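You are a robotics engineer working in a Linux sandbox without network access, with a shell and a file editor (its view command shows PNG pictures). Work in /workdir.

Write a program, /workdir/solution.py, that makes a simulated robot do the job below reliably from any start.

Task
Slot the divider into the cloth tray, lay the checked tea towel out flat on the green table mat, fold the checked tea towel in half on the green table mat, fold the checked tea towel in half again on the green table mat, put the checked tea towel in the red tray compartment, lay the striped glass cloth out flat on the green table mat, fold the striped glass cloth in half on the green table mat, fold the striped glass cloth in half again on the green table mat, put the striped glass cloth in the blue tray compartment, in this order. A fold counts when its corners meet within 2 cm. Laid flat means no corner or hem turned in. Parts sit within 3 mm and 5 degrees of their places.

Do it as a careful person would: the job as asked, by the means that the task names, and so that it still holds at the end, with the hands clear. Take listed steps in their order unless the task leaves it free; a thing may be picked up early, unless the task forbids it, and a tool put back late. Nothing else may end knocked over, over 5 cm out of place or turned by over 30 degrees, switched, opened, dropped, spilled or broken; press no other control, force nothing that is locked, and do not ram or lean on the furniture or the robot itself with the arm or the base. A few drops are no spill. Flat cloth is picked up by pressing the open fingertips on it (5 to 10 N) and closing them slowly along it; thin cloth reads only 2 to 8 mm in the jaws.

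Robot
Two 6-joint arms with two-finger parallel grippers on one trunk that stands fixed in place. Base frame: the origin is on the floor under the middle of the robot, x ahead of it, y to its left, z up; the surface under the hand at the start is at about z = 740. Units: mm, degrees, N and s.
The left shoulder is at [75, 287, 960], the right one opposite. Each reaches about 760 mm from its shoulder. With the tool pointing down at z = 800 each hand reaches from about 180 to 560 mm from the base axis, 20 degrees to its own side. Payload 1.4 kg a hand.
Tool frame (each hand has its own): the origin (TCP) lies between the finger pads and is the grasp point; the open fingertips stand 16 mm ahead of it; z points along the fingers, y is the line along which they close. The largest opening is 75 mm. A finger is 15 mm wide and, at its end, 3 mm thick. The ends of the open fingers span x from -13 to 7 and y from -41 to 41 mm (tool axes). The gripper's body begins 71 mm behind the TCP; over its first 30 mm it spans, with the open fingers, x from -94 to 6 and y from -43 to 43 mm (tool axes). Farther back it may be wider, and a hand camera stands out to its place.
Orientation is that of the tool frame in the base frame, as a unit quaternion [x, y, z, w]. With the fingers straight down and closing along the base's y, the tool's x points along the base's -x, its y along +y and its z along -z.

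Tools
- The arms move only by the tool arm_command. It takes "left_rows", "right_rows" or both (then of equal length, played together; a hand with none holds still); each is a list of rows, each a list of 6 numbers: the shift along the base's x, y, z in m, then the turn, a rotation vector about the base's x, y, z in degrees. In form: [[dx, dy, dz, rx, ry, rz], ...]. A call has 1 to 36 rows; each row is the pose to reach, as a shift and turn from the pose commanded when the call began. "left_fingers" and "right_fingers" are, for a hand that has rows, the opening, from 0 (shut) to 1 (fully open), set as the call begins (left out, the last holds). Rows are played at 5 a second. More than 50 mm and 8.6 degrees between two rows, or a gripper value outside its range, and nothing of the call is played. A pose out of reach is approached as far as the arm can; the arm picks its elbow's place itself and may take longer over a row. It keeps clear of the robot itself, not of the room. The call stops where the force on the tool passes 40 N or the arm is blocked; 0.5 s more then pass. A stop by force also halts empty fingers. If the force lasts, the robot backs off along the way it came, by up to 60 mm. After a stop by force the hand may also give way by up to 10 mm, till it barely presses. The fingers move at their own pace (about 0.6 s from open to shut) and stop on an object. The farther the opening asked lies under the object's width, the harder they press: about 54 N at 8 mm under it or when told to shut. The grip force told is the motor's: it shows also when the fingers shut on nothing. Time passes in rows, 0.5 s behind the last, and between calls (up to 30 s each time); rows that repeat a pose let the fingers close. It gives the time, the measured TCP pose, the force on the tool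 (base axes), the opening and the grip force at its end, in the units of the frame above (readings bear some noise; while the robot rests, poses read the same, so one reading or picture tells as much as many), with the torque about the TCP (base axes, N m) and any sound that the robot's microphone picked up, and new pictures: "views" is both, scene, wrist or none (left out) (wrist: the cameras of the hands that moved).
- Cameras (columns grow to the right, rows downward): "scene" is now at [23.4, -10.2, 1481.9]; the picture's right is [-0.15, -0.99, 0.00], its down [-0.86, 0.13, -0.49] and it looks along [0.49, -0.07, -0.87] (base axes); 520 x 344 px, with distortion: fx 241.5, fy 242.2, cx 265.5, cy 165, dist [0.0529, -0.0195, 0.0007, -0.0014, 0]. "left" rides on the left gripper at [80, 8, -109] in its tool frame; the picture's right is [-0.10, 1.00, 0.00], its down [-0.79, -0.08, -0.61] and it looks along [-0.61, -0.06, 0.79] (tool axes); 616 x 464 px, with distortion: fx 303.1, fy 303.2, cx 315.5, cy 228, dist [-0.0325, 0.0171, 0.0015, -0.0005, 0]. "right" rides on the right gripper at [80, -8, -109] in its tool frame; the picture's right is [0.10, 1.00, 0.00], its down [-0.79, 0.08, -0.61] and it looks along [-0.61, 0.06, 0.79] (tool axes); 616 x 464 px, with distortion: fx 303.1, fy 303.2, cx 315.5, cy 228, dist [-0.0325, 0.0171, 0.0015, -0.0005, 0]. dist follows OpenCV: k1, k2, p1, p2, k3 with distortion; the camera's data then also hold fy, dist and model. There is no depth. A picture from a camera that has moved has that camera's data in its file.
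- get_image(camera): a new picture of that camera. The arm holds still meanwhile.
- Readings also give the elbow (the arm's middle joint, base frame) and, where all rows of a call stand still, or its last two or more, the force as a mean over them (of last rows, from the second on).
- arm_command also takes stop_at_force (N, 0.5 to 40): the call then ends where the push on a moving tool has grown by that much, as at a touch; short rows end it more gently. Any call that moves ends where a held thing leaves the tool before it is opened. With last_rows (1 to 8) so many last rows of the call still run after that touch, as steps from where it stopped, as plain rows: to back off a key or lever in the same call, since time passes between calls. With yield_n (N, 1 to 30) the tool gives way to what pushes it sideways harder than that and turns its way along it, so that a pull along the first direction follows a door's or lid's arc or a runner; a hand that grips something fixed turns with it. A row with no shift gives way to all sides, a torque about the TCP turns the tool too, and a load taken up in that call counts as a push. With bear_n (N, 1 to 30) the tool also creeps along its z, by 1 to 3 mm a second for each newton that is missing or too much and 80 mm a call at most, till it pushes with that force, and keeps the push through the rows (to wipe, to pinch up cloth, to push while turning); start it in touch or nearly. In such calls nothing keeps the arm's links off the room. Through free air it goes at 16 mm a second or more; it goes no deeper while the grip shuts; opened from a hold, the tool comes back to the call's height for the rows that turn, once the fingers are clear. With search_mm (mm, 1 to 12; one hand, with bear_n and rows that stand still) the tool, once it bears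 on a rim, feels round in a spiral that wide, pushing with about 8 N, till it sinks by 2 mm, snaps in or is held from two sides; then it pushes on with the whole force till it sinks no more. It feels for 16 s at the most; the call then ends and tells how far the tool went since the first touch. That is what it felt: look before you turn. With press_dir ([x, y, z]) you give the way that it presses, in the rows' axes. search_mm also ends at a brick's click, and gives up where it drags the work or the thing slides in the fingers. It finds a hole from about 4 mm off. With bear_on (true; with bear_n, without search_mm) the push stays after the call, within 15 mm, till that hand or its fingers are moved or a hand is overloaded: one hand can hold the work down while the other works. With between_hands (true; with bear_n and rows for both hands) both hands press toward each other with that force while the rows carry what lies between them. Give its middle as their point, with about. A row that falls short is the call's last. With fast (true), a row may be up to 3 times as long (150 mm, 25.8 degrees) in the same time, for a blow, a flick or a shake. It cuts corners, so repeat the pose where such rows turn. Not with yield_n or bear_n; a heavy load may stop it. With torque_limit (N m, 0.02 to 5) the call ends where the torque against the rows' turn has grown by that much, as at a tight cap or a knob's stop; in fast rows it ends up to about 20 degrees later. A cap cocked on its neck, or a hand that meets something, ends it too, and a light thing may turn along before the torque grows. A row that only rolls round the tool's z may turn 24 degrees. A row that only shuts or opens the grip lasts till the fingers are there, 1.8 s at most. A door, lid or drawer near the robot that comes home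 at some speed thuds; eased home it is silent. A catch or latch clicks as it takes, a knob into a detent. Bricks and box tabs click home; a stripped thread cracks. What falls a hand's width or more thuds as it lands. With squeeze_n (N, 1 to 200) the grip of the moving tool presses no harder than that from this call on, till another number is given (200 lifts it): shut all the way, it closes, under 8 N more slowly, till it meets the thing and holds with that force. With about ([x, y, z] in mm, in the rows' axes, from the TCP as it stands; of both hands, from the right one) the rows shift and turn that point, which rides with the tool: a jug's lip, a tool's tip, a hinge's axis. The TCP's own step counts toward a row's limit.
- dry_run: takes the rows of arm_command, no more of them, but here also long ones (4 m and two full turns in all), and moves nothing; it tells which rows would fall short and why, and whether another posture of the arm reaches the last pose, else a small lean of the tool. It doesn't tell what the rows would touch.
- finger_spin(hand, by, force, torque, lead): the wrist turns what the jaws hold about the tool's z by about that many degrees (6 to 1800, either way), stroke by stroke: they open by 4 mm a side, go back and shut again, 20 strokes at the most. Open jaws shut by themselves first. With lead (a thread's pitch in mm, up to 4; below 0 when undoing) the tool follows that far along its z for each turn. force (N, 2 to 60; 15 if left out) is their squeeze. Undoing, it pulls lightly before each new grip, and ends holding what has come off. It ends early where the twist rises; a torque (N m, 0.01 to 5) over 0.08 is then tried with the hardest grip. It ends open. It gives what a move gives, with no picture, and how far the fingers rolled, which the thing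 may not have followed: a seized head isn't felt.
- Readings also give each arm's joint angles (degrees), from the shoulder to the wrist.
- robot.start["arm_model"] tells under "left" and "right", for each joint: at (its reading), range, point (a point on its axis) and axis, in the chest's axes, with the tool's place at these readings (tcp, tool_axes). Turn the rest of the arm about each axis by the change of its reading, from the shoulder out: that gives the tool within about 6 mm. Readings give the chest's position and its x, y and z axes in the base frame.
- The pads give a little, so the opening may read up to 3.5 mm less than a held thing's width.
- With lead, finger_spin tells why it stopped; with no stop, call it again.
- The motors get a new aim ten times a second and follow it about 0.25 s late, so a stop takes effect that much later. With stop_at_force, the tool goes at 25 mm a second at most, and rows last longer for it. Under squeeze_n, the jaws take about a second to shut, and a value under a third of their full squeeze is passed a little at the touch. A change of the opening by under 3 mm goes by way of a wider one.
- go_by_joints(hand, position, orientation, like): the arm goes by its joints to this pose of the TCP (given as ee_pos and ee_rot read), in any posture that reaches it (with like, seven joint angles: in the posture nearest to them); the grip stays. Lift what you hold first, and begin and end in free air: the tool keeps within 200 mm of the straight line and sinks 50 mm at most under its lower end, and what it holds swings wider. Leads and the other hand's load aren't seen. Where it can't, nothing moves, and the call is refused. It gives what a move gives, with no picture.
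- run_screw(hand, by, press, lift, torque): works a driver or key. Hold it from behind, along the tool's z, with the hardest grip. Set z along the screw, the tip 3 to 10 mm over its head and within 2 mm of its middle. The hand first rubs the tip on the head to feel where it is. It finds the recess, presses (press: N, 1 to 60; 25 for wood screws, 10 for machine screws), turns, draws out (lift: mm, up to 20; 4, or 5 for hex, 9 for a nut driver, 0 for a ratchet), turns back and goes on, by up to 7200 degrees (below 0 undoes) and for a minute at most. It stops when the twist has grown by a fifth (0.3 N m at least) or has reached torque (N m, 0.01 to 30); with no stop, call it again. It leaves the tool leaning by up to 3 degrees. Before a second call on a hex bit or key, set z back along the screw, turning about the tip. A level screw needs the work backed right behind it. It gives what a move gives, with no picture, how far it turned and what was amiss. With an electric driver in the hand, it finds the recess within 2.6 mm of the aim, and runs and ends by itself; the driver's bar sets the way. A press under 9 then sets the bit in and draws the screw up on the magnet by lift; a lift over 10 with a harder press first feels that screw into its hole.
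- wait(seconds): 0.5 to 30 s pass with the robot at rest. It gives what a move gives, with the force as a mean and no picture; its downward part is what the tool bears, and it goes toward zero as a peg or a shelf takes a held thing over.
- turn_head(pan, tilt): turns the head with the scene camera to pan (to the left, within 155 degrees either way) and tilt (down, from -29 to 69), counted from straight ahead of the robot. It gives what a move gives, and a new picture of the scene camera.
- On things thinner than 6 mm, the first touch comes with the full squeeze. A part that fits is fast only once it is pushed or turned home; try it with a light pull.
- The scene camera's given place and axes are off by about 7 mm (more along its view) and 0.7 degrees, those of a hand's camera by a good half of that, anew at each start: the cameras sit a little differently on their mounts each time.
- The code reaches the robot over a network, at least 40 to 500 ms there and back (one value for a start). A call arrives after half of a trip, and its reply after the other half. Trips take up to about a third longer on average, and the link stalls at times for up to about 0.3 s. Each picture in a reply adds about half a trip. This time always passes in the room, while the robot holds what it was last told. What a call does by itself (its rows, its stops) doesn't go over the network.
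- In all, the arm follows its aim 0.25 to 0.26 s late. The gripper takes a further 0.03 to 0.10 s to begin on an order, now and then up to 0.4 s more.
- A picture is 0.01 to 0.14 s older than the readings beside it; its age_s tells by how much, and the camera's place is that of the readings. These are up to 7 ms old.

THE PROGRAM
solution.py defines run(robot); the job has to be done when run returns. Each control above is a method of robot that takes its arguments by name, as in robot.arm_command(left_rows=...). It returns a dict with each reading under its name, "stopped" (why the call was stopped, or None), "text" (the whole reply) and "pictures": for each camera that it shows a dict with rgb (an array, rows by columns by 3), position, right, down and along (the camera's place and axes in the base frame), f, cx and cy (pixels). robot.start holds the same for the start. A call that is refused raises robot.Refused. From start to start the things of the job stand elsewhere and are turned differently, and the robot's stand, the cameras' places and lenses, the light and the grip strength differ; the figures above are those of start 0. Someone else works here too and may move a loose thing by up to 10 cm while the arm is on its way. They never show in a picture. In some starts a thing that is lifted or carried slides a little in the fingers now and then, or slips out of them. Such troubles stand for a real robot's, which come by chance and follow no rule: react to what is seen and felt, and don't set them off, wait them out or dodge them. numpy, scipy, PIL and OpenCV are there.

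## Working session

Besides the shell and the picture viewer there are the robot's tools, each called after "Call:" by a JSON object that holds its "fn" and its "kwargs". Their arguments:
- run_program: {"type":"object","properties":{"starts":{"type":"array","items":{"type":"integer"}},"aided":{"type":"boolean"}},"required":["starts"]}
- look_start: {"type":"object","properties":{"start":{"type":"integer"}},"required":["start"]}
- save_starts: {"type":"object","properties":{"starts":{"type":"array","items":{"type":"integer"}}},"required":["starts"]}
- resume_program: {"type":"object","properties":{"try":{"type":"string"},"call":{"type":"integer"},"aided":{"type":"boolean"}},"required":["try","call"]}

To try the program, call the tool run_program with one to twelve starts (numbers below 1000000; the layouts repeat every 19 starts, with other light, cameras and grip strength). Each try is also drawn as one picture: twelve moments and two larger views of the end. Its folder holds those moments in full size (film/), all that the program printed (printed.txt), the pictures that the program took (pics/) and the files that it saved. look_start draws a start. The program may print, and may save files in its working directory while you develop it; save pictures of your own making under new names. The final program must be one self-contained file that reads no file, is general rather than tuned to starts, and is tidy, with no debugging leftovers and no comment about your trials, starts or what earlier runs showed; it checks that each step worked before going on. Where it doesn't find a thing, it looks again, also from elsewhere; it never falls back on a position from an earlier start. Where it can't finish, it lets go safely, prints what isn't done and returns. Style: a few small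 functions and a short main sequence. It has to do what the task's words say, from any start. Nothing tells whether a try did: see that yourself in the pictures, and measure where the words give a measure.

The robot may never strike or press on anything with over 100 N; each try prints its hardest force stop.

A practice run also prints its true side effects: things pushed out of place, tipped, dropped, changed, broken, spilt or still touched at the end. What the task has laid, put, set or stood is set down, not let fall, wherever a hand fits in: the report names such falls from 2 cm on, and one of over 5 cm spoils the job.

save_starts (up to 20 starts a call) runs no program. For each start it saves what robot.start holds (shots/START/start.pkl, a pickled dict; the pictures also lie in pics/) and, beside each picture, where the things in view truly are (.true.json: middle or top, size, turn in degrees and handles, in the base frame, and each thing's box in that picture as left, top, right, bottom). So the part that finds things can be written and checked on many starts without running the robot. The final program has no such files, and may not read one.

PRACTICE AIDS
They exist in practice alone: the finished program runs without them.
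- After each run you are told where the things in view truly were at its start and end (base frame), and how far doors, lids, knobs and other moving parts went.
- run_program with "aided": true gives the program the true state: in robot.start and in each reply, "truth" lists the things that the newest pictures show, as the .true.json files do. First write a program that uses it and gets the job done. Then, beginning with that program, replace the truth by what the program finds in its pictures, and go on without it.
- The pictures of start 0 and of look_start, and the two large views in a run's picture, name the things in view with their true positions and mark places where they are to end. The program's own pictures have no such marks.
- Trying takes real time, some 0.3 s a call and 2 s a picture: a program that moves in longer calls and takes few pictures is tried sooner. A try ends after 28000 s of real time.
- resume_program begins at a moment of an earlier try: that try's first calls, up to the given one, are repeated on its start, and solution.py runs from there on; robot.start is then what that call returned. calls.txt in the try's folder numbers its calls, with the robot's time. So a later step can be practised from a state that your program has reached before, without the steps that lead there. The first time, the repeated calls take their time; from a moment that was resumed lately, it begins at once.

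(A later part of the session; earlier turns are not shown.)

View /workdir/v.png

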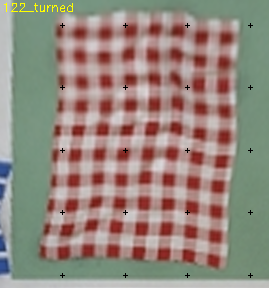

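```bash
cd /workdir && wc -l dev/p*.py dev/dbg.py dev/exp.py && cat dev/p1_core.py
```

```text
  564 dev/p1_core.py
  229 dev/p2_divider.py
   93 dev/p3_cloth.py
  267 dev/p4_fold.py
  136 dev/p5_job.py
   90 dev/dbg.py
   75 dev/exp.py
 1454 total
import re

import cv2
import numpy as np
from scipy import ndimage as ndi
from scipy.optimize import least_squares, minimize
from scipy.spatial import cKDTree
from scipy.spatial.transform import Rotation

# Lengths are mm and angles degrees. The frame is the base frame as the head camera sees the mat in it.
TABLE_Z, MAT_Z = 740.0, 741.0
MAT_SIZE = (560.0, 440.0)
TIP = np.array([7.0, 0.0, 16.0])                    # between the fingertips' points, in tool axes
TIP_EDGES = np.array([[7.2, -39, 16], [7.2, 39, 16]])  # what a hand camera sees as the open fingers' points
JOINT_STIFFNESS = np.array([80.0, 80, 80, 10, 10, 10])  # N m per radian
WHITE = 190.0                                       # the table's grey level in a balanced picture
UP = np.array([0.0, 0.0, 1.0])


class Trouble(Exception):
    """A step that could not be done."""


class Mishap(Exception):
    """A move or grasp that went wrong, after which the step may be tried again."""


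# ---------------------------------------------------------------- geometry

def turn(vector):
    """Rotation matrix of a rotation vector in degrees."""
    return cv2.Rodrigues(np.radians(np.asarray(vector, float)))[0]


def turn_vector(matrix):
    return Rotation.from_matrix(matrix).as_rotvec(degrees=True)


def unit(vector):
    return np.asarray(vector, float) / (np.linalg.norm(vector) + 1e-9)


def heading(vector):
    return float(np.degrees(np.arctan2(vector[1], vector[0])))


def towards(angle):
    return np.array([np.cos(np.radians(angle)), np.sin(np.radians(angle))])


def left_of(vector):
    return np.array([-vector[1], vector[0]])


def wrap(angle, period=360.0):
    return (angle + period / 2) % period - period / 2


def at(xy, z):
    return np.array([xy[0], xy[1], z], float)


def facing(yaw, lean=0.0):
    """Fingers down and closing across `yaw`, their tips swung towards `yaw` by `lean`."""
    return turn([0, 0, yaw]) @ turn([0, -lean, 0]) @ np.diag([-1.0, 1.0, -1.0])


def between(a, b, share):
    return a[0] + (b[0] - a[0]) * share, turn(turn_vector(b[1] @ a[1].T) * share) @ a[1]


def steps_between(a, b, shift, angle):
    return 1 + int(max(np.linalg.norm(b[0] - a[0]) / shift, np.linalg.norm(turn_vector(b[1] @ a[1].T)) / angle))


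def row_between(a, b):
    return np.r_[(b[0] - a[0]) / 1000, turn_vector(b[1] @ a[1].T)].tolist()


def rectangle(centre, yaw, size):
    """Corners, anticlockwise from the far right one."""
    along, across = towards(yaw) * size[0] / 2, towards(yaw + 90) * size[1] / 2
    return np.array([centre[:2] + a * along + b * across for a, b in ((1, -1), (1, 1), (-1, 1), (-1, -1))])


def within(corners, places, margin=0.0):
    """Which places lie within an anticlockwise polygon."""
    return np.all([(places - a) @ left_of(unit(b - a)) > margin for a, b in zip(corners, np.roll(corners, -1, 0))], 0)


# ---------------------------------------------------------------- pictures

class View:
    """A picture with its camera; `white` is the colour that this camera gives the table."""

    def __init__(self, picture, white=WHITE):
        self.rgb = np.clip(np.asarray(picture["rgb"]) * (WHITE / white), 0, 255).astype(np.uint8)
        self.place = np.array(picture["position"], float)
        self.axes = Rotation.from_matrix(np.array([picture[k] for k in ("right", "down", "along")]).T).as_matrix()
        self.lens = np.array([[picture["f"], 0, picture["cx"]],
                              [0, picture.get("fy", picture["f"]), picture["cy"]], [0, 0, 1.0]])
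        self.dist = np.array(picture.get("dist", np.zeros(5)), float)

    def rays(self, pixels):
        pixels = np.asarray(pixels, float).reshape(-1, 1, 2)
        flat = (cv2.undistortPoints(pixels, self.lens, self.dist) if len(pixels) else pixels).reshape(-1, 2)
        return np.c_[flat, np.ones(len(flat))]

    def ground(self, pixels, z):
        """Where the pixels' rays meet the level z."""
        rays = self.rays(pixels) @ self.axes.T
        return (self.place + rays * ((z - self.place[2]) / np.minimum(rays[:, 2:], -1e-3)))[:, :2]

    def pixels(self, points):
        local = (np.asarray(points, float).reshape(-1, 3) - self.place) @ self.axes
        x, y = np.clip(local[:, :2] / np.maximum(local[:, 2:], 1.0), -1.6, 1.6).T
        k1, k2, p1, p2, k3 = self.dist
        r2 = x * x + y * y
        radial = 1 + r2 * (k1 + r2 * (k2 + r2 * k3))
        bent = np.c_[x * radial + 2 * p1 * x * y + p2 * (r2 + 2 * x * x), y * radial + p1 * (r2 + 2 * y * y) + 2 * p2 * x * y]
        return bent * np.diag(self.lens)[:2] + self.lens[:2, 2]


class Plan:
    """A picture redrawn as a map of the table."""

    def __init__(self, view, z=MAT_Z + 2, step=2.0, box=(230, 890, -300, 520)):
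        self.origin, self.step = np.array([box[0], box[2]], float), step
        self.places = np.stack(np.meshgrid(np.arange(*box[:2], step), np.arange(*box[2:], step), indexing="ij"), -1)
        pixels = view.pixels(np.c_[self.places.reshape(-1, 2), np.full(self.places[..., 0].size, z)])
        self.pixels = pixels.reshape(self.places.shape).astype(np.float32)
        self.seen = ((self.pixels > 1) & (self.pixels < np.array(view.rgb.shape[1::-1]) - 2)).all(2)
        self.rgb = self.redraw(view.rgb)

    def redraw(self, image):
        return cv2.remap(image, self.pixels, None, cv2.INTER_CUBIC)

    def border(self, mask):
        contours, _ = cv2.findContours(mask.astype(np.uint8), cv2.RETR_EXTERNAL, cv2.CHAIN_APPROX_NONE)
        return self.origin + self.step * max(contours, key=cv2.contourArea)[:, 0, ::-1]


def remounted(place, axes, shift):
    """A camera pose moved by six numbers in its own axes."""
    return place + axes @ shift[:3], axes @ turn(shift[3:6])


def blobs(mask, least):
    labels, count = ndi.label(mask)
    return np.isin(labels, 1 + np.flatnonzero(np.bincount(labels.ravel(), minlength=count + 1)[1:] >= least))


def is_green(rgb):
    r, g, b = cv2.GaussianBlur(rgb.astype(np.float32), (0, 0), 0.7).transpose(2, 0, 1)
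    return (g - (r + b) / 2 > 0.11 * ((r + g + b) / 3 + 15)) & (g > 1.04 * r) & (g > 1.04 * b)


def dyed(rgb, colour, depth=1.35):
    r, g, b = cv2.GaussianBlur(rgb.astype(np.float32), (0, 0), 0.7).transpose(2, 0, 1) + 8
    return (r > depth * g) & (g < 1.35 * b) if colour == "red" else (b > 1.25 * r) & (b > 1.1 * g)


def outline(rgb, mask, reach=4.0):
    """The mask's border to a fraction of a pixel, its outward normals, and the colours inside and outside."""
    gy, gx = np.gradient(cv2.GaussianBlur(mask.astype(np.float32), (0, 0), 2.0))
    v, u = np.nonzero(mask & ~ndi.binary_erosion(mask, border_value=1))
    normals = -np.c_[gx[v, u], gy[v, u]]
    normals /= np.linalg.norm(normals, axis=1, keepdims=True) + 1e-9
    steps = np.arange(-reach + 0.5, reach + 0.6, 0.5)
    line = np.c_[u, v][:, None] + normals[:, None] * steps[:, None]
    colours = np.stack([ndi.map_coordinates(rgb[..., c].astype(np.float32), [line[..., 1], line[..., 0]], order=1)
                        for c in range(3)], -1)
    inner, outer = colours[:, :3].mean(1), colours[:, -3:].mean(1)
    change = inner - outer
    share = ((colours - outer[:, None]) * change[:, None]).sum(2) / ((change ** 2).sum(1, keepdims=True) + 1e-6)
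    points = np.c_[u, v] + normals * (steps[0] - 0.25 + 0.5 * np.clip(share, 0, 1).sum(1))[:, None]
    keep = (line.min((1, 2)) > 1) & (line.max(1) < np.array(mask.shape[::-1]) - 2).all(1)
    return points[keep], normals[keep], inner[keep], outer[keep]


def straight_run(points, tolerance):
    """Which of the points lie on their best line."""
    pairs = np.random.default_rng(0).integers(len(points), size=(120, 2))
    steps = points[pairs[:, 1]] - points[pairs[:, 0]]
    lengths = np.linalg.norm(steps, axis=1, keepdims=True)
    normals = steps[:, ::-1] * [-1, 1] / (lengths + 1e-12)
    near = (np.abs(((points - points[pairs[:, :1]]) * normals[:, None]).sum(2)) < tolerance) & (lengths > 0)
    return near[near.sum(1).argmax()]


def side_lines(view, points, normals, z, yaw, least=40):
    """Sorts border pixels to the sides of a level rectangle; gives (side, ray) for two points of each side."""
    if len(points) < least:
        return []
    ground = view.ground(points, z)
    outward = (view.ground(points + normals[:, ::-1] * [1, -1], z) - ground)[:, ::-1] * [1, -1]
    outward *= np.sign((outward * (view.ground(points + normals, z) - ground)).sum(1, keepdims=True))
    sides = np.round((np.degrees(np.arctan2(outward[:, 1], outward[:, 0])) - yaw) / 90).astype(int) % 4
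    found = []
    for side in range(4):
        flat = view.rays(points)[sides == side, :2]
        if len(flat) >= least and len(flat := flat[straight_run(flat, 0.8 / view.lens[0, 0])]) >= least:
            _, spread, axes = np.linalg.svd(flat - flat.mean(0), full_matrices=False)
            found += [(side, np.r_[flat.mean(0) + end * axes[0] * spread[0] / len(flat) ** 0.5, 1]) for end in (-1, 1)]
    return found


def line_errors(place, axes, lines, corners, z):
    """How far, in about pixels, the sighted sides lie from those of a level rectangle."""
    if not lines:
        return np.zeros(0)
    sides, rays = np.array([side for side, _ in lines]), np.array([ray for _, ray in lines])
    corners = np.c_[corners, np.full(4, z)] - place
    planes = np.cross(corners[sides], corners[(sides + 1) % 4]) @ axes
    return 300 * (planes * rays).sum(1) / np.hypot(planes[:, 0], planes[:, 1])


def mat_border(view):
    """Where the mat meets the bare table: pixels, outward normals and the table's colours."""
    points, normals, inner, outer = outline(view.rgb, blobs(ndi.binary_opening(is_green(view.rgb), iterations=2), 600))
    table = (outer.min(1) > 0.9 * inner[:, 1]) & (np.ptp(outer, axis=1) < 0.33 * outer.max(1))
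    return points[table], normals[table], outer[table]


def mat_lines(view, yaw):
    return side_lines(view, *mat_border(view)[:2], MAT_Z, yaw)


def table_colour(pictures):
    """The colour that a camera gives the table: roughly that of its bright pixels, then that beside the mat."""
    colours = np.vstack([np.asarray(picture["rgb"], float)[::4, ::4].reshape(-1, 3) for picture in pictures])
    low, high = np.percentile(colours.min(1), [85, 97])
    rough = np.median(colours[(colours.min(1) >= low) & (colours.min(1) <= high)], axis=0)
    beside = np.vstack([mat_border(View(picture, rough))[2] for picture in pictures])
    return rough / WHITE * np.percentile(beside, 60, axis=0) if len(beside) > 50 else rough


def finger_points(rgb, guesses):
    """The points of the two dark fingers near the guessed pixels."""
    found = []
    for u, v in guesses.astype(int):
        patch = cv2.resize(rgb[v - 35:v + 35, u - 35:u + 35, 1].astype(np.float32), None, fx=4, fy=4,
                           interpolation=cv2.INTER_CUBIC)
        labels, _ = ndi.label(patch < (np.percentile(patch, 4) + np.median(patch)) / 2)
        if not labels[-1].any():
            return None
        rows, columns = np.nonzero(labels == np.bincount(labels[-1][labels[-1] > 0]).argmax())
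        point = rows < rows.min() + 12
        found.append([u - 35.4 + columns[point].mean() / 4, v - 37.4 + rows[point].mean() / 4])
    return np.array(found)


# ---------------------------------------------------------------- arms

class Arm:
    """Kinematics of one arm, and the gap between its readings and where it truly is."""

    JOINTS = [0, 1, 3, 4, 5, 6]
    # Joint offsets, sag of joints 2 to 4, shift of the foot, shift and turn of the camera: expected value and spread.
    USUAL = np.array([0, 0, 0, 0, 0, 0, 0.04, 0.08, 0.25, 0, 0, 0, 0, 0, 0, 0, 0, 0])
    SPREAD = np.array([1, 1, 1, 3, 2.5, 3.5, 0.02, 0.04, 0.15, 14, 12, 4, 4, 4, 8, 0.4, 0.4, 0.4])

    def __init__(self, side, start):
        model, chest = start["arm_model"][side], np.array(start["chest position"])
        self.side, self.sign = side, 1 if side == "left" else -1
        self.zero, self.limits = np.array(model["at"])[self.JOINTS], np.array(model["range"])[self.JOINTS]
        self.axes = np.array([unit(model["axis"][j]) for j in self.JOINTS])
        self.points, self.tcp = np.array(model["point"])[self.JOINTS] + chest, model["tcp"] + chest
        self.tool = Rotation.from_matrix(np.array(model["tool_axes"]).T).as_matrix()
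        self.errors = self.USUAL.copy()
        self.read(start)
        self.told = self.reading       # the commanded pose, in the readings' terms
        self.aim = self.pose           # the true pose that it stands for
        self.push, self.adrift = 0.0, False
        camera = View(start["pictures"][side])
        self.mount = self.reading[1].T @ (camera.place - self.reading[0]), self.reading[1].T @ camera.axes

    def read(self, reply):
        self.reading = (np.array(reply[self.side + "_ee_pos"], float),
                        Rotation.from_quat(reply[self.side + "_ee_rot"]).as_matrix())
        self.joints = np.array(reply[self.side + "_joint angles"], float)[self.JOINTS]
        self.force, self.width = np.array(reply[self.side + "_contact_force"]), reply[self.side + "_width"]

    def chain(self, joints):
        """Tool place and axes, and each joint's point and axis."""
        axes, shift, points, pins = np.eye(3), np.zeros(3), [], []
        for point, axis, angle in zip(self.points, self.axes, joints - self.zero):
            points.append(axes @ point + shift)
            pins.append(axes @ axis)
            step = turn(axis * angle)
            shift, axes = shift + axes @ (point - step @ point), axes @ step
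        return axes @ self.tcp + shift, axes @ self.tool, np.array(points), np.array(pins)

    def bearing(self, place):
        return heading(place[:2] - self.points[0, :2])

    def solve(self, place, axes):
        """Joint angles for a pose, and whether they reach it with room to spare."""
        joints = np.array([self.bearing(place) * self.axes[0, 2], 30, 80, 50, 90, 0])
        joints[5] = wrap(heading(axes[:, 1]) - 90 - self.bearing(place)) * np.sign(self.chain(joints)[3][5, 2])
        for _ in range(25):
            here, tool, points, pins = self.chain(joints)
            miss = np.r_[place - here, 200 * cv2.Rodrigues(axes @ tool.T)[0].ravel()]
            if np.linalg.norm(miss) < 0.2:
                return joints, joints[2] > 22
            slopes = np.vstack([np.cross(pins, here - points).T, 200 * pins.T])
            step = np.degrees(np.linalg.solve(slopes.T @ slopes + 25 * np.eye(6), slopes.T @ miss))
            joints = np.clip(joints + step * min(1, 25 / np.abs(step).max()), self.limits[:, 0] + 3, self.limits[:, 1] - 3)
        return joints, False

    def gap(self, joints, errors=None):
        """The turn and shift that take read places to true ones in this posture."""
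        errors = self.errors if errors is None else errors
        place, axes, points, pins = self.chain(joints)
        weights = [(1.5, (points[1] + points[2]) / 2), (1.0, (points[2] + points[3]) / 2),
                   (0.5, points[4]), (0.4, points[5]), (0.6, points[5] + 40 * axes[:, 2])]
        bent = joints + errors[:6]
        for j in (1, 2, 3):
            moment = sum(mass * (centre - points[j]) for mass, centre in weights[j - 1:])
            bent[j] += errors[5 + j] * 0.00981 * (pins[j, 1] * moment[0] - pins[j, 0] * moment[1])
        true_place, true_axes, _, _ = self.chain(bent)
        rotation = true_axes @ axes.T
        return rotation, true_place + errors[9:12] - rotation @ place

    @property
    def pose(self):
        """Where the tool truly is."""
        rotation, shift = self.gap(self.joints)
        return rotation @ self.reading[0] + shift, rotation @ self.reading[1]

    def command(self, place, axes, push=0.0):
        """The pose to tell for a true pose; `push` (N) preloads the soft joints straight down."""
        told = place, axes
        for _ in range(2):
            joints, reached = self.solve(*told)
            rotation, shift = self.gap(joints)
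            told = rotation.T @ (place - shift), rotation.T @ axes
        if push:
            here, tool, points, pins = self.chain(joints)
            torques = np.cross(pins, here - points) @ (-push * UP) / 1000
            there, sprung, _, _ = self.chain(joints + np.degrees(torques / JOINT_STIFFNESS))
            told = told[0] + there - here, sprung @ tool.T @ told[1]
        return told

    def reaches(self, place, axes):
        return self.solve(*self.command(place, axes))[1]

    def leaned(self, place, axes):
        """The axes, with the fingers swung away from the shoulder as far as the place needs."""
        pivot = np.r_[towards(self.bearing(place) - 90), 0]
        return next((tried for lean in range(0, 72, 4) if self.reaches(place, tried := turn(lean * pivot) @ axes)), axes)

    def camera(self, view, joints, errors=None):
        rotation, shift = self.gap(joints, errors)
        errors = self.errors if errors is None else errors
        return remounted(rotation @ view.place + shift, rotation @ view.axes, errors[12:])

    def calibrate(self, sightings, mat):
        """Fits the errors to (view, joints, mat lines) sightings and to the fingers in them; gives the misfit."""
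        view = sightings[0][0]
        local = (TIP_EDGES - self.mount[0]) @ self.mount[1]
        steady = np.percentile([s[0].rgb for s in sightings], 75, axis=0)
        seen = finger_points(steady, view.pixels(view.place + local @ view.axes.T))
        if seen is None:
            return np.inf

        def misfit(scaled):
            errors = self.USUAL + scaled * self.SPREAD
            tips = (local - errors[12:15]) @ turn(errors[15:])
            return np.concatenate([line_errors(*self.camera(v, q, errors), lines, mat, MAT_Z) for v, q, lines in sightings]
                                  + [600 * (tips / tips[:, 2:] - view.rays(seen))[:, :2].ravel(), scaled])

        fit = least_squares(misfit, least_squares(misfit, np.zeros(18), max_nfev=8).x, loss="soft_l1", f_scale=2, max_nfev=12)
        self.errors = self.USUAL + fit.x * self.SPREAD
        return np.median(np.abs(fit.fun[:-22]))


class Rig:
    """The robot with its calibration: takes and gives true poses."""

    def __init__(self, robot):
        self.robot = robot
        self.left, self.right = self.arms = Arm("left", robot.start), Arm("right", robot.start)
        self.head_shift, self.whites = np.zeros(6), {}
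        self.mat = self.mat_centre = self.mat_yaw = self.edge = None

    def take(self, reply):
        for arm in self.arms:
            arm.read(reply)
        return reply

    def look(self, arm=None):
        """A new picture from a hand, or from the head."""
        name = arm.side if arm else "scene"
        view = View(self.robot.get_image(camera=name)["pictures"][name], self.whites[name])
        view.place, view.axes = arm.camera(view, arm.joints) if arm else remounted(view.place, view.axes, self.head_shift)
        DBG.view(self, name, view)  #DBG
        return view

    def rows(self, paths, speed):
        """Commanded poses, five a second, along straight legs that all the given hands finish together."""
        rows, ends = {arm: [arm.told] for arm in paths}, {}
        legs = {arm: [(*arm.aim, arm.push)] + [(*pose, 0.0)[:3] for pose in path] for arm, path in paths.items()}
        for k in range(1, max(map(len, legs.values()))):
            spans = {arm: (leg[k - 1], leg[k]) for arm, leg in legs.items() if k < len(leg)}
            pieces = max(steps_between(a, b, 90, 32) for a, b in spans.values())
            for share in np.arange(1, pieces + 1) / pieces:
                goals = {arm: rows[arm][-1] for arm in paths}
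                for arm, (a, b) in spans.items():
                    place, axes = between(a, b, share)
                    ends[arm] = place, arm.leaned(place, axes), a[2] + (b[2] - a[2]) * share
                    goals[arm] = arm.command(*ends[arm])
                count = max(steps_between(rows[arm][-1], goals[arm], min(speed / 5, 48), 8) for arm in paths)
                for arm in paths:
                    rows[arm] += [between(rows[arm][-1], goals[arm], s / count) for s in range(1, count + 1)]
        return rows, ends

    def play(self, paths, speed=200.0, hold=0, fingers=None, **options):
        """Plays {arm: [(place, axes[, push]), ...]} together. Gives None, or why the robot stopped."""
        rows, ends = self.rows(paths, speed)
        rows = {arm: poses[1:] + poses[-1:] * hold for arm, poses in rows.items()}
        while any(rows.values()):
            call = {arm.side + "_fingers": float(np.clip(mm / 75, 0, 1)) for arm, mm in (fingers or {}).items()}
            for arm, poses in rows.items():
                call[arm.side + "_rows"] = [row_between(arm.told, pose) for pose in poses[:36]]
            reply = self.take(self.robot.arm_command(**call, **options))
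            short = [(int(row), float(mm)) for row, mm in re.findall(r"\(row (\d+):.*?short by ([\d.]+) mm", reply["text"])]
            played = min(short)[0] if short else 36         # a row that falls short ends the call
            stop = reply["stopped"] or ("out of reach" if any(mm > 8 for _, mm in short) else None)
            for arm, poses in rows.items():
                arm.told, rows[arm] = poses[:played][-1], poses[played:]
                if stop:
                    arm.told, arm.aim, arm.push = arm.reading, arm.pose, 0.0
                elif arm in ends:
                    arm.aim, arm.push = ends[arm][:2], ends[arm][2]
                arm.adrift |= bool(stop or short)
            DBG.moved(self, paths, reply)  #DBG
            if stop:
                return stop
        return None

    def move(self, paths, **options):
        if stop := self.play(paths, **options):
            raise Mishap(stop)

    def can_follow(self, arm, poses):
        """Whether the robot lets the hand go through these poses."""
        rows = [row_between(arm.told, arm.command(*pose)) for pose in poses]
        return "short by" not in self.robot.dry_run(**{arm.side + "_rows": rows})["text"]

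    def grip(self, fingers, squeeze=200, rows=1):
        """Sets {arm: opening} with the hands standing still."""
        self.play({arm: [] for arm in fingers}, hold=rows, fingers=fingers, squeeze_n=squeeze)

    def jump(self, arm, place, axes):
        """Goes through free air by the joints, which also renews the commanded pose."""
        axes = arm.leaned(place, axes)
        told = arm.command(place, axes)
        try:
            reply = self.take(self.robot.go_by_joints(hand=arm.side, position=told[0].tolist(),
                                                      orientation=Rotation.from_matrix(told[1]).as_quat().tolist()))
        except self.robot.Refused:
            return self.play({arm: [(place, axes)]})
        arm.told, arm.aim = (arm.reading, arm.pose) if reply["stopped"] else (told, (place, axes))
        arm.push, arm.adrift = 0.0, bool(reply["stopped"])
        DBG.moved(self, [arm], reply)  #DBG
        return reply["stopped"]

    def park(self, arms=None, wide=False):
        """Takes the hands up and aside, out of the head's view of the mat (wide: of the whole table)."""
        paths = {}
        for arm in arms or self.arms:
            bearing = arm.sign * (55 if wide else 12)
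            place = at(arm.points[0, :2] + 270 * towards(bearing), 960)
            rise = arm.aim[0] + UP * max(0.0, 850 - arm.aim[0][2])
            paths[arm] = [(rise, arm.aim[1]), (place, facing(bearing))]
        self.play(paths, speed=240, hold=1)
        for arm in paths:
            if arm.adrift:
                self.jump(arm, *paths[arm][-1])


def find_mat(rig):
    """Finds the mat, and corrects the head camera's pose by it."""
    for pan, tilt in ((0, 58), (-8, 54), (8, 62)):
        picture = rig.take(rig.robot.turn_head(pan=pan, tilt=tilt))["pictures"]["scene"]
        rig.whites["scene"] = table_colour([picture])
        view = View(picture, rig.whites["scene"])
        rows, columns = np.nonzero(blobs(ndi.binary_opening(is_green(view.rgb), iterations=2), 3000))
        if len(rows) == 0:
            continue
        centre, _, angle = cv2.minAreaRect(view.ground(np.c_[columns, rows], MAT_Z).astype(np.float32))
        lines = mat_lines(view, wrap(angle, 90))
        if len(lines) < 8:
            continue

        def misfit(x):
            seen = line_errors(*remounted(view.place, view.axes, x[3:]), lines, rectangle(x, x[2], MAT_SIZE), MAT_Z)
            return np.r_[seen / 0.3, x[3:] / [7, 7, 14, 0.7, 0.7, 0.7]]

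        fit = least_squares(misfit, np.r_[centre, wrap(angle, 90), np.zeros(6)])
        DBG.say("mat", fit.x, fit.fun[:8])  #DBG
        if np.abs(fit.fun).max() < 6:
            rig.mat_centre, rig.mat_yaw, rig.head_shift = fit.x[:2], fit.x[2], fit.x[3:]
            rig.mat = rectangle(rig.mat_centre, rig.mat_yaw, MAT_SIZE)
            return
    raise Trouble("the green mat is not to be seen")


def calibrate(rig, arm):
    """Looks at the mat's edges from several poses to learn where the hand truly is."""
    poses = [(-320, 90, 930, -15, 0), (-290, -10, 900, -60, 0), (-250, 170, 860, -45, 0), (-240, -60, 840, 10, 0),
             (-130, 130, 870, -95, 0), (-40, 160, 850, -20, 22), (-70, 20, 880, -55, 30), (-250, 120, 1040, -30, 20)]
    pictures, postures = [], []
    for attempt in range(2):
        for ahead, aside, z, yaw, lean in poses:
            place = rig.mat_centre + ahead * towards(rig.mat_yaw) + arm.sign * aside * towards(rig.mat_yaw + 90)
            rig.jump(arm, at(place, z + 25 * attempt), facing(rig.mat_yaw + arm.sign * yaw, lean))
            rig.take(rig.robot.wait(seconds=0.5))
            pictures.append(rig.robot.get_image(camera=arm.side)["pictures"][arm.side])
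            postures.append(arm.joints)
        rig.whites[arm.side] = table_colour(pictures)
        views = [View(picture, rig.whites[arm.side]) for picture in pictures]
        sightings = [(view, joints, mat_lines(view, rig.mat_yaw)) for view, joints in zip(views, postures)]
        misfit = arm.calibrate(sightings, rig.mat)
        arm.aim = arm.pose
        DBG.say("cal", arm.side, misfit, arm.errors, [len(s[2]) // 2 for s in sightings])  #DBG
        if misfit < 2.5 and sum(len(s[2]) for s in sightings) >= 24:
            return
    raise Trouble(f"the {arm.side} hand cannot tell its place from the mat")


def find_edge(rig):
    """Finds the table's edge before the mat, where its brightness ends: a point level with the mat's middle, and the way ahead."""
    arm, near, ahead = rig.right, rig.mat[2:].mean(0), towards(rig.mat_yaw)
    backs, asides = np.arange(3, 120, 0.5), np.arange(-190, 0, 10)
    places = near - backs[:, None] * ahead + asides[:, None, None] * left_of(ahead)
    for height in (860, 900, 940):
        rig.play({arm: [(at(near + 50 * ahead - 130 * left_of(ahead), height), facing(rig.mat_yaw + 90))]}, hold=2, fingers={arm: 75})
        view = rig.look(arm)
        pixels = view.pixels(np.c_[places.reshape(-1, 2), np.full(places[..., 0].size, TABLE_Z)])
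        blue = ndi.map_coordinates(view.rgb[..., 2].astype(float), pixels.T[::-1], order=1).reshape(places.shape[:2])
        gaps = backs[np.argmax(blue < 0.8 * np.median(blue[:, :12], axis=1, keepdims=True), axis=1)]
        good = straight_run(np.c_[asides, gaps], 1.0)
        DBG.say("TEDGE", gaps)  #DBG
        if good.sum() > 9 and gaps[good].min() > 8:
            slope, gap = np.polyfit(asides[good], gaps[good], 1)
            rig.edge = near - gap * ahead, rig.mat_yaw + np.degrees(slope)
            DBG.say("TEDGE", gap, np.degrees(slope), rig.edge)  #DBG
            return
    raise Trouble("the table's edge is not to be seen")


def search(rig, finder, name, arm):
    """What the finder makes of the head's picture, or else of the hand's from several places."""
    for place in (None, None, (250, 250, 1030), (330, 100, 1030), (250, 400, 1030)):
        if place:
            rig.play({arm: [(np.array(place) * [1.0, arm.sign, 1.0], facing(0, -8))]}, hold=2)
        found = finder(rig.look(arm if place else None))
        if found is not None:
            return found
        if not place:
            rig.park(wide=True)
    raise Trouble(f"the {name} is not to be seen")
```

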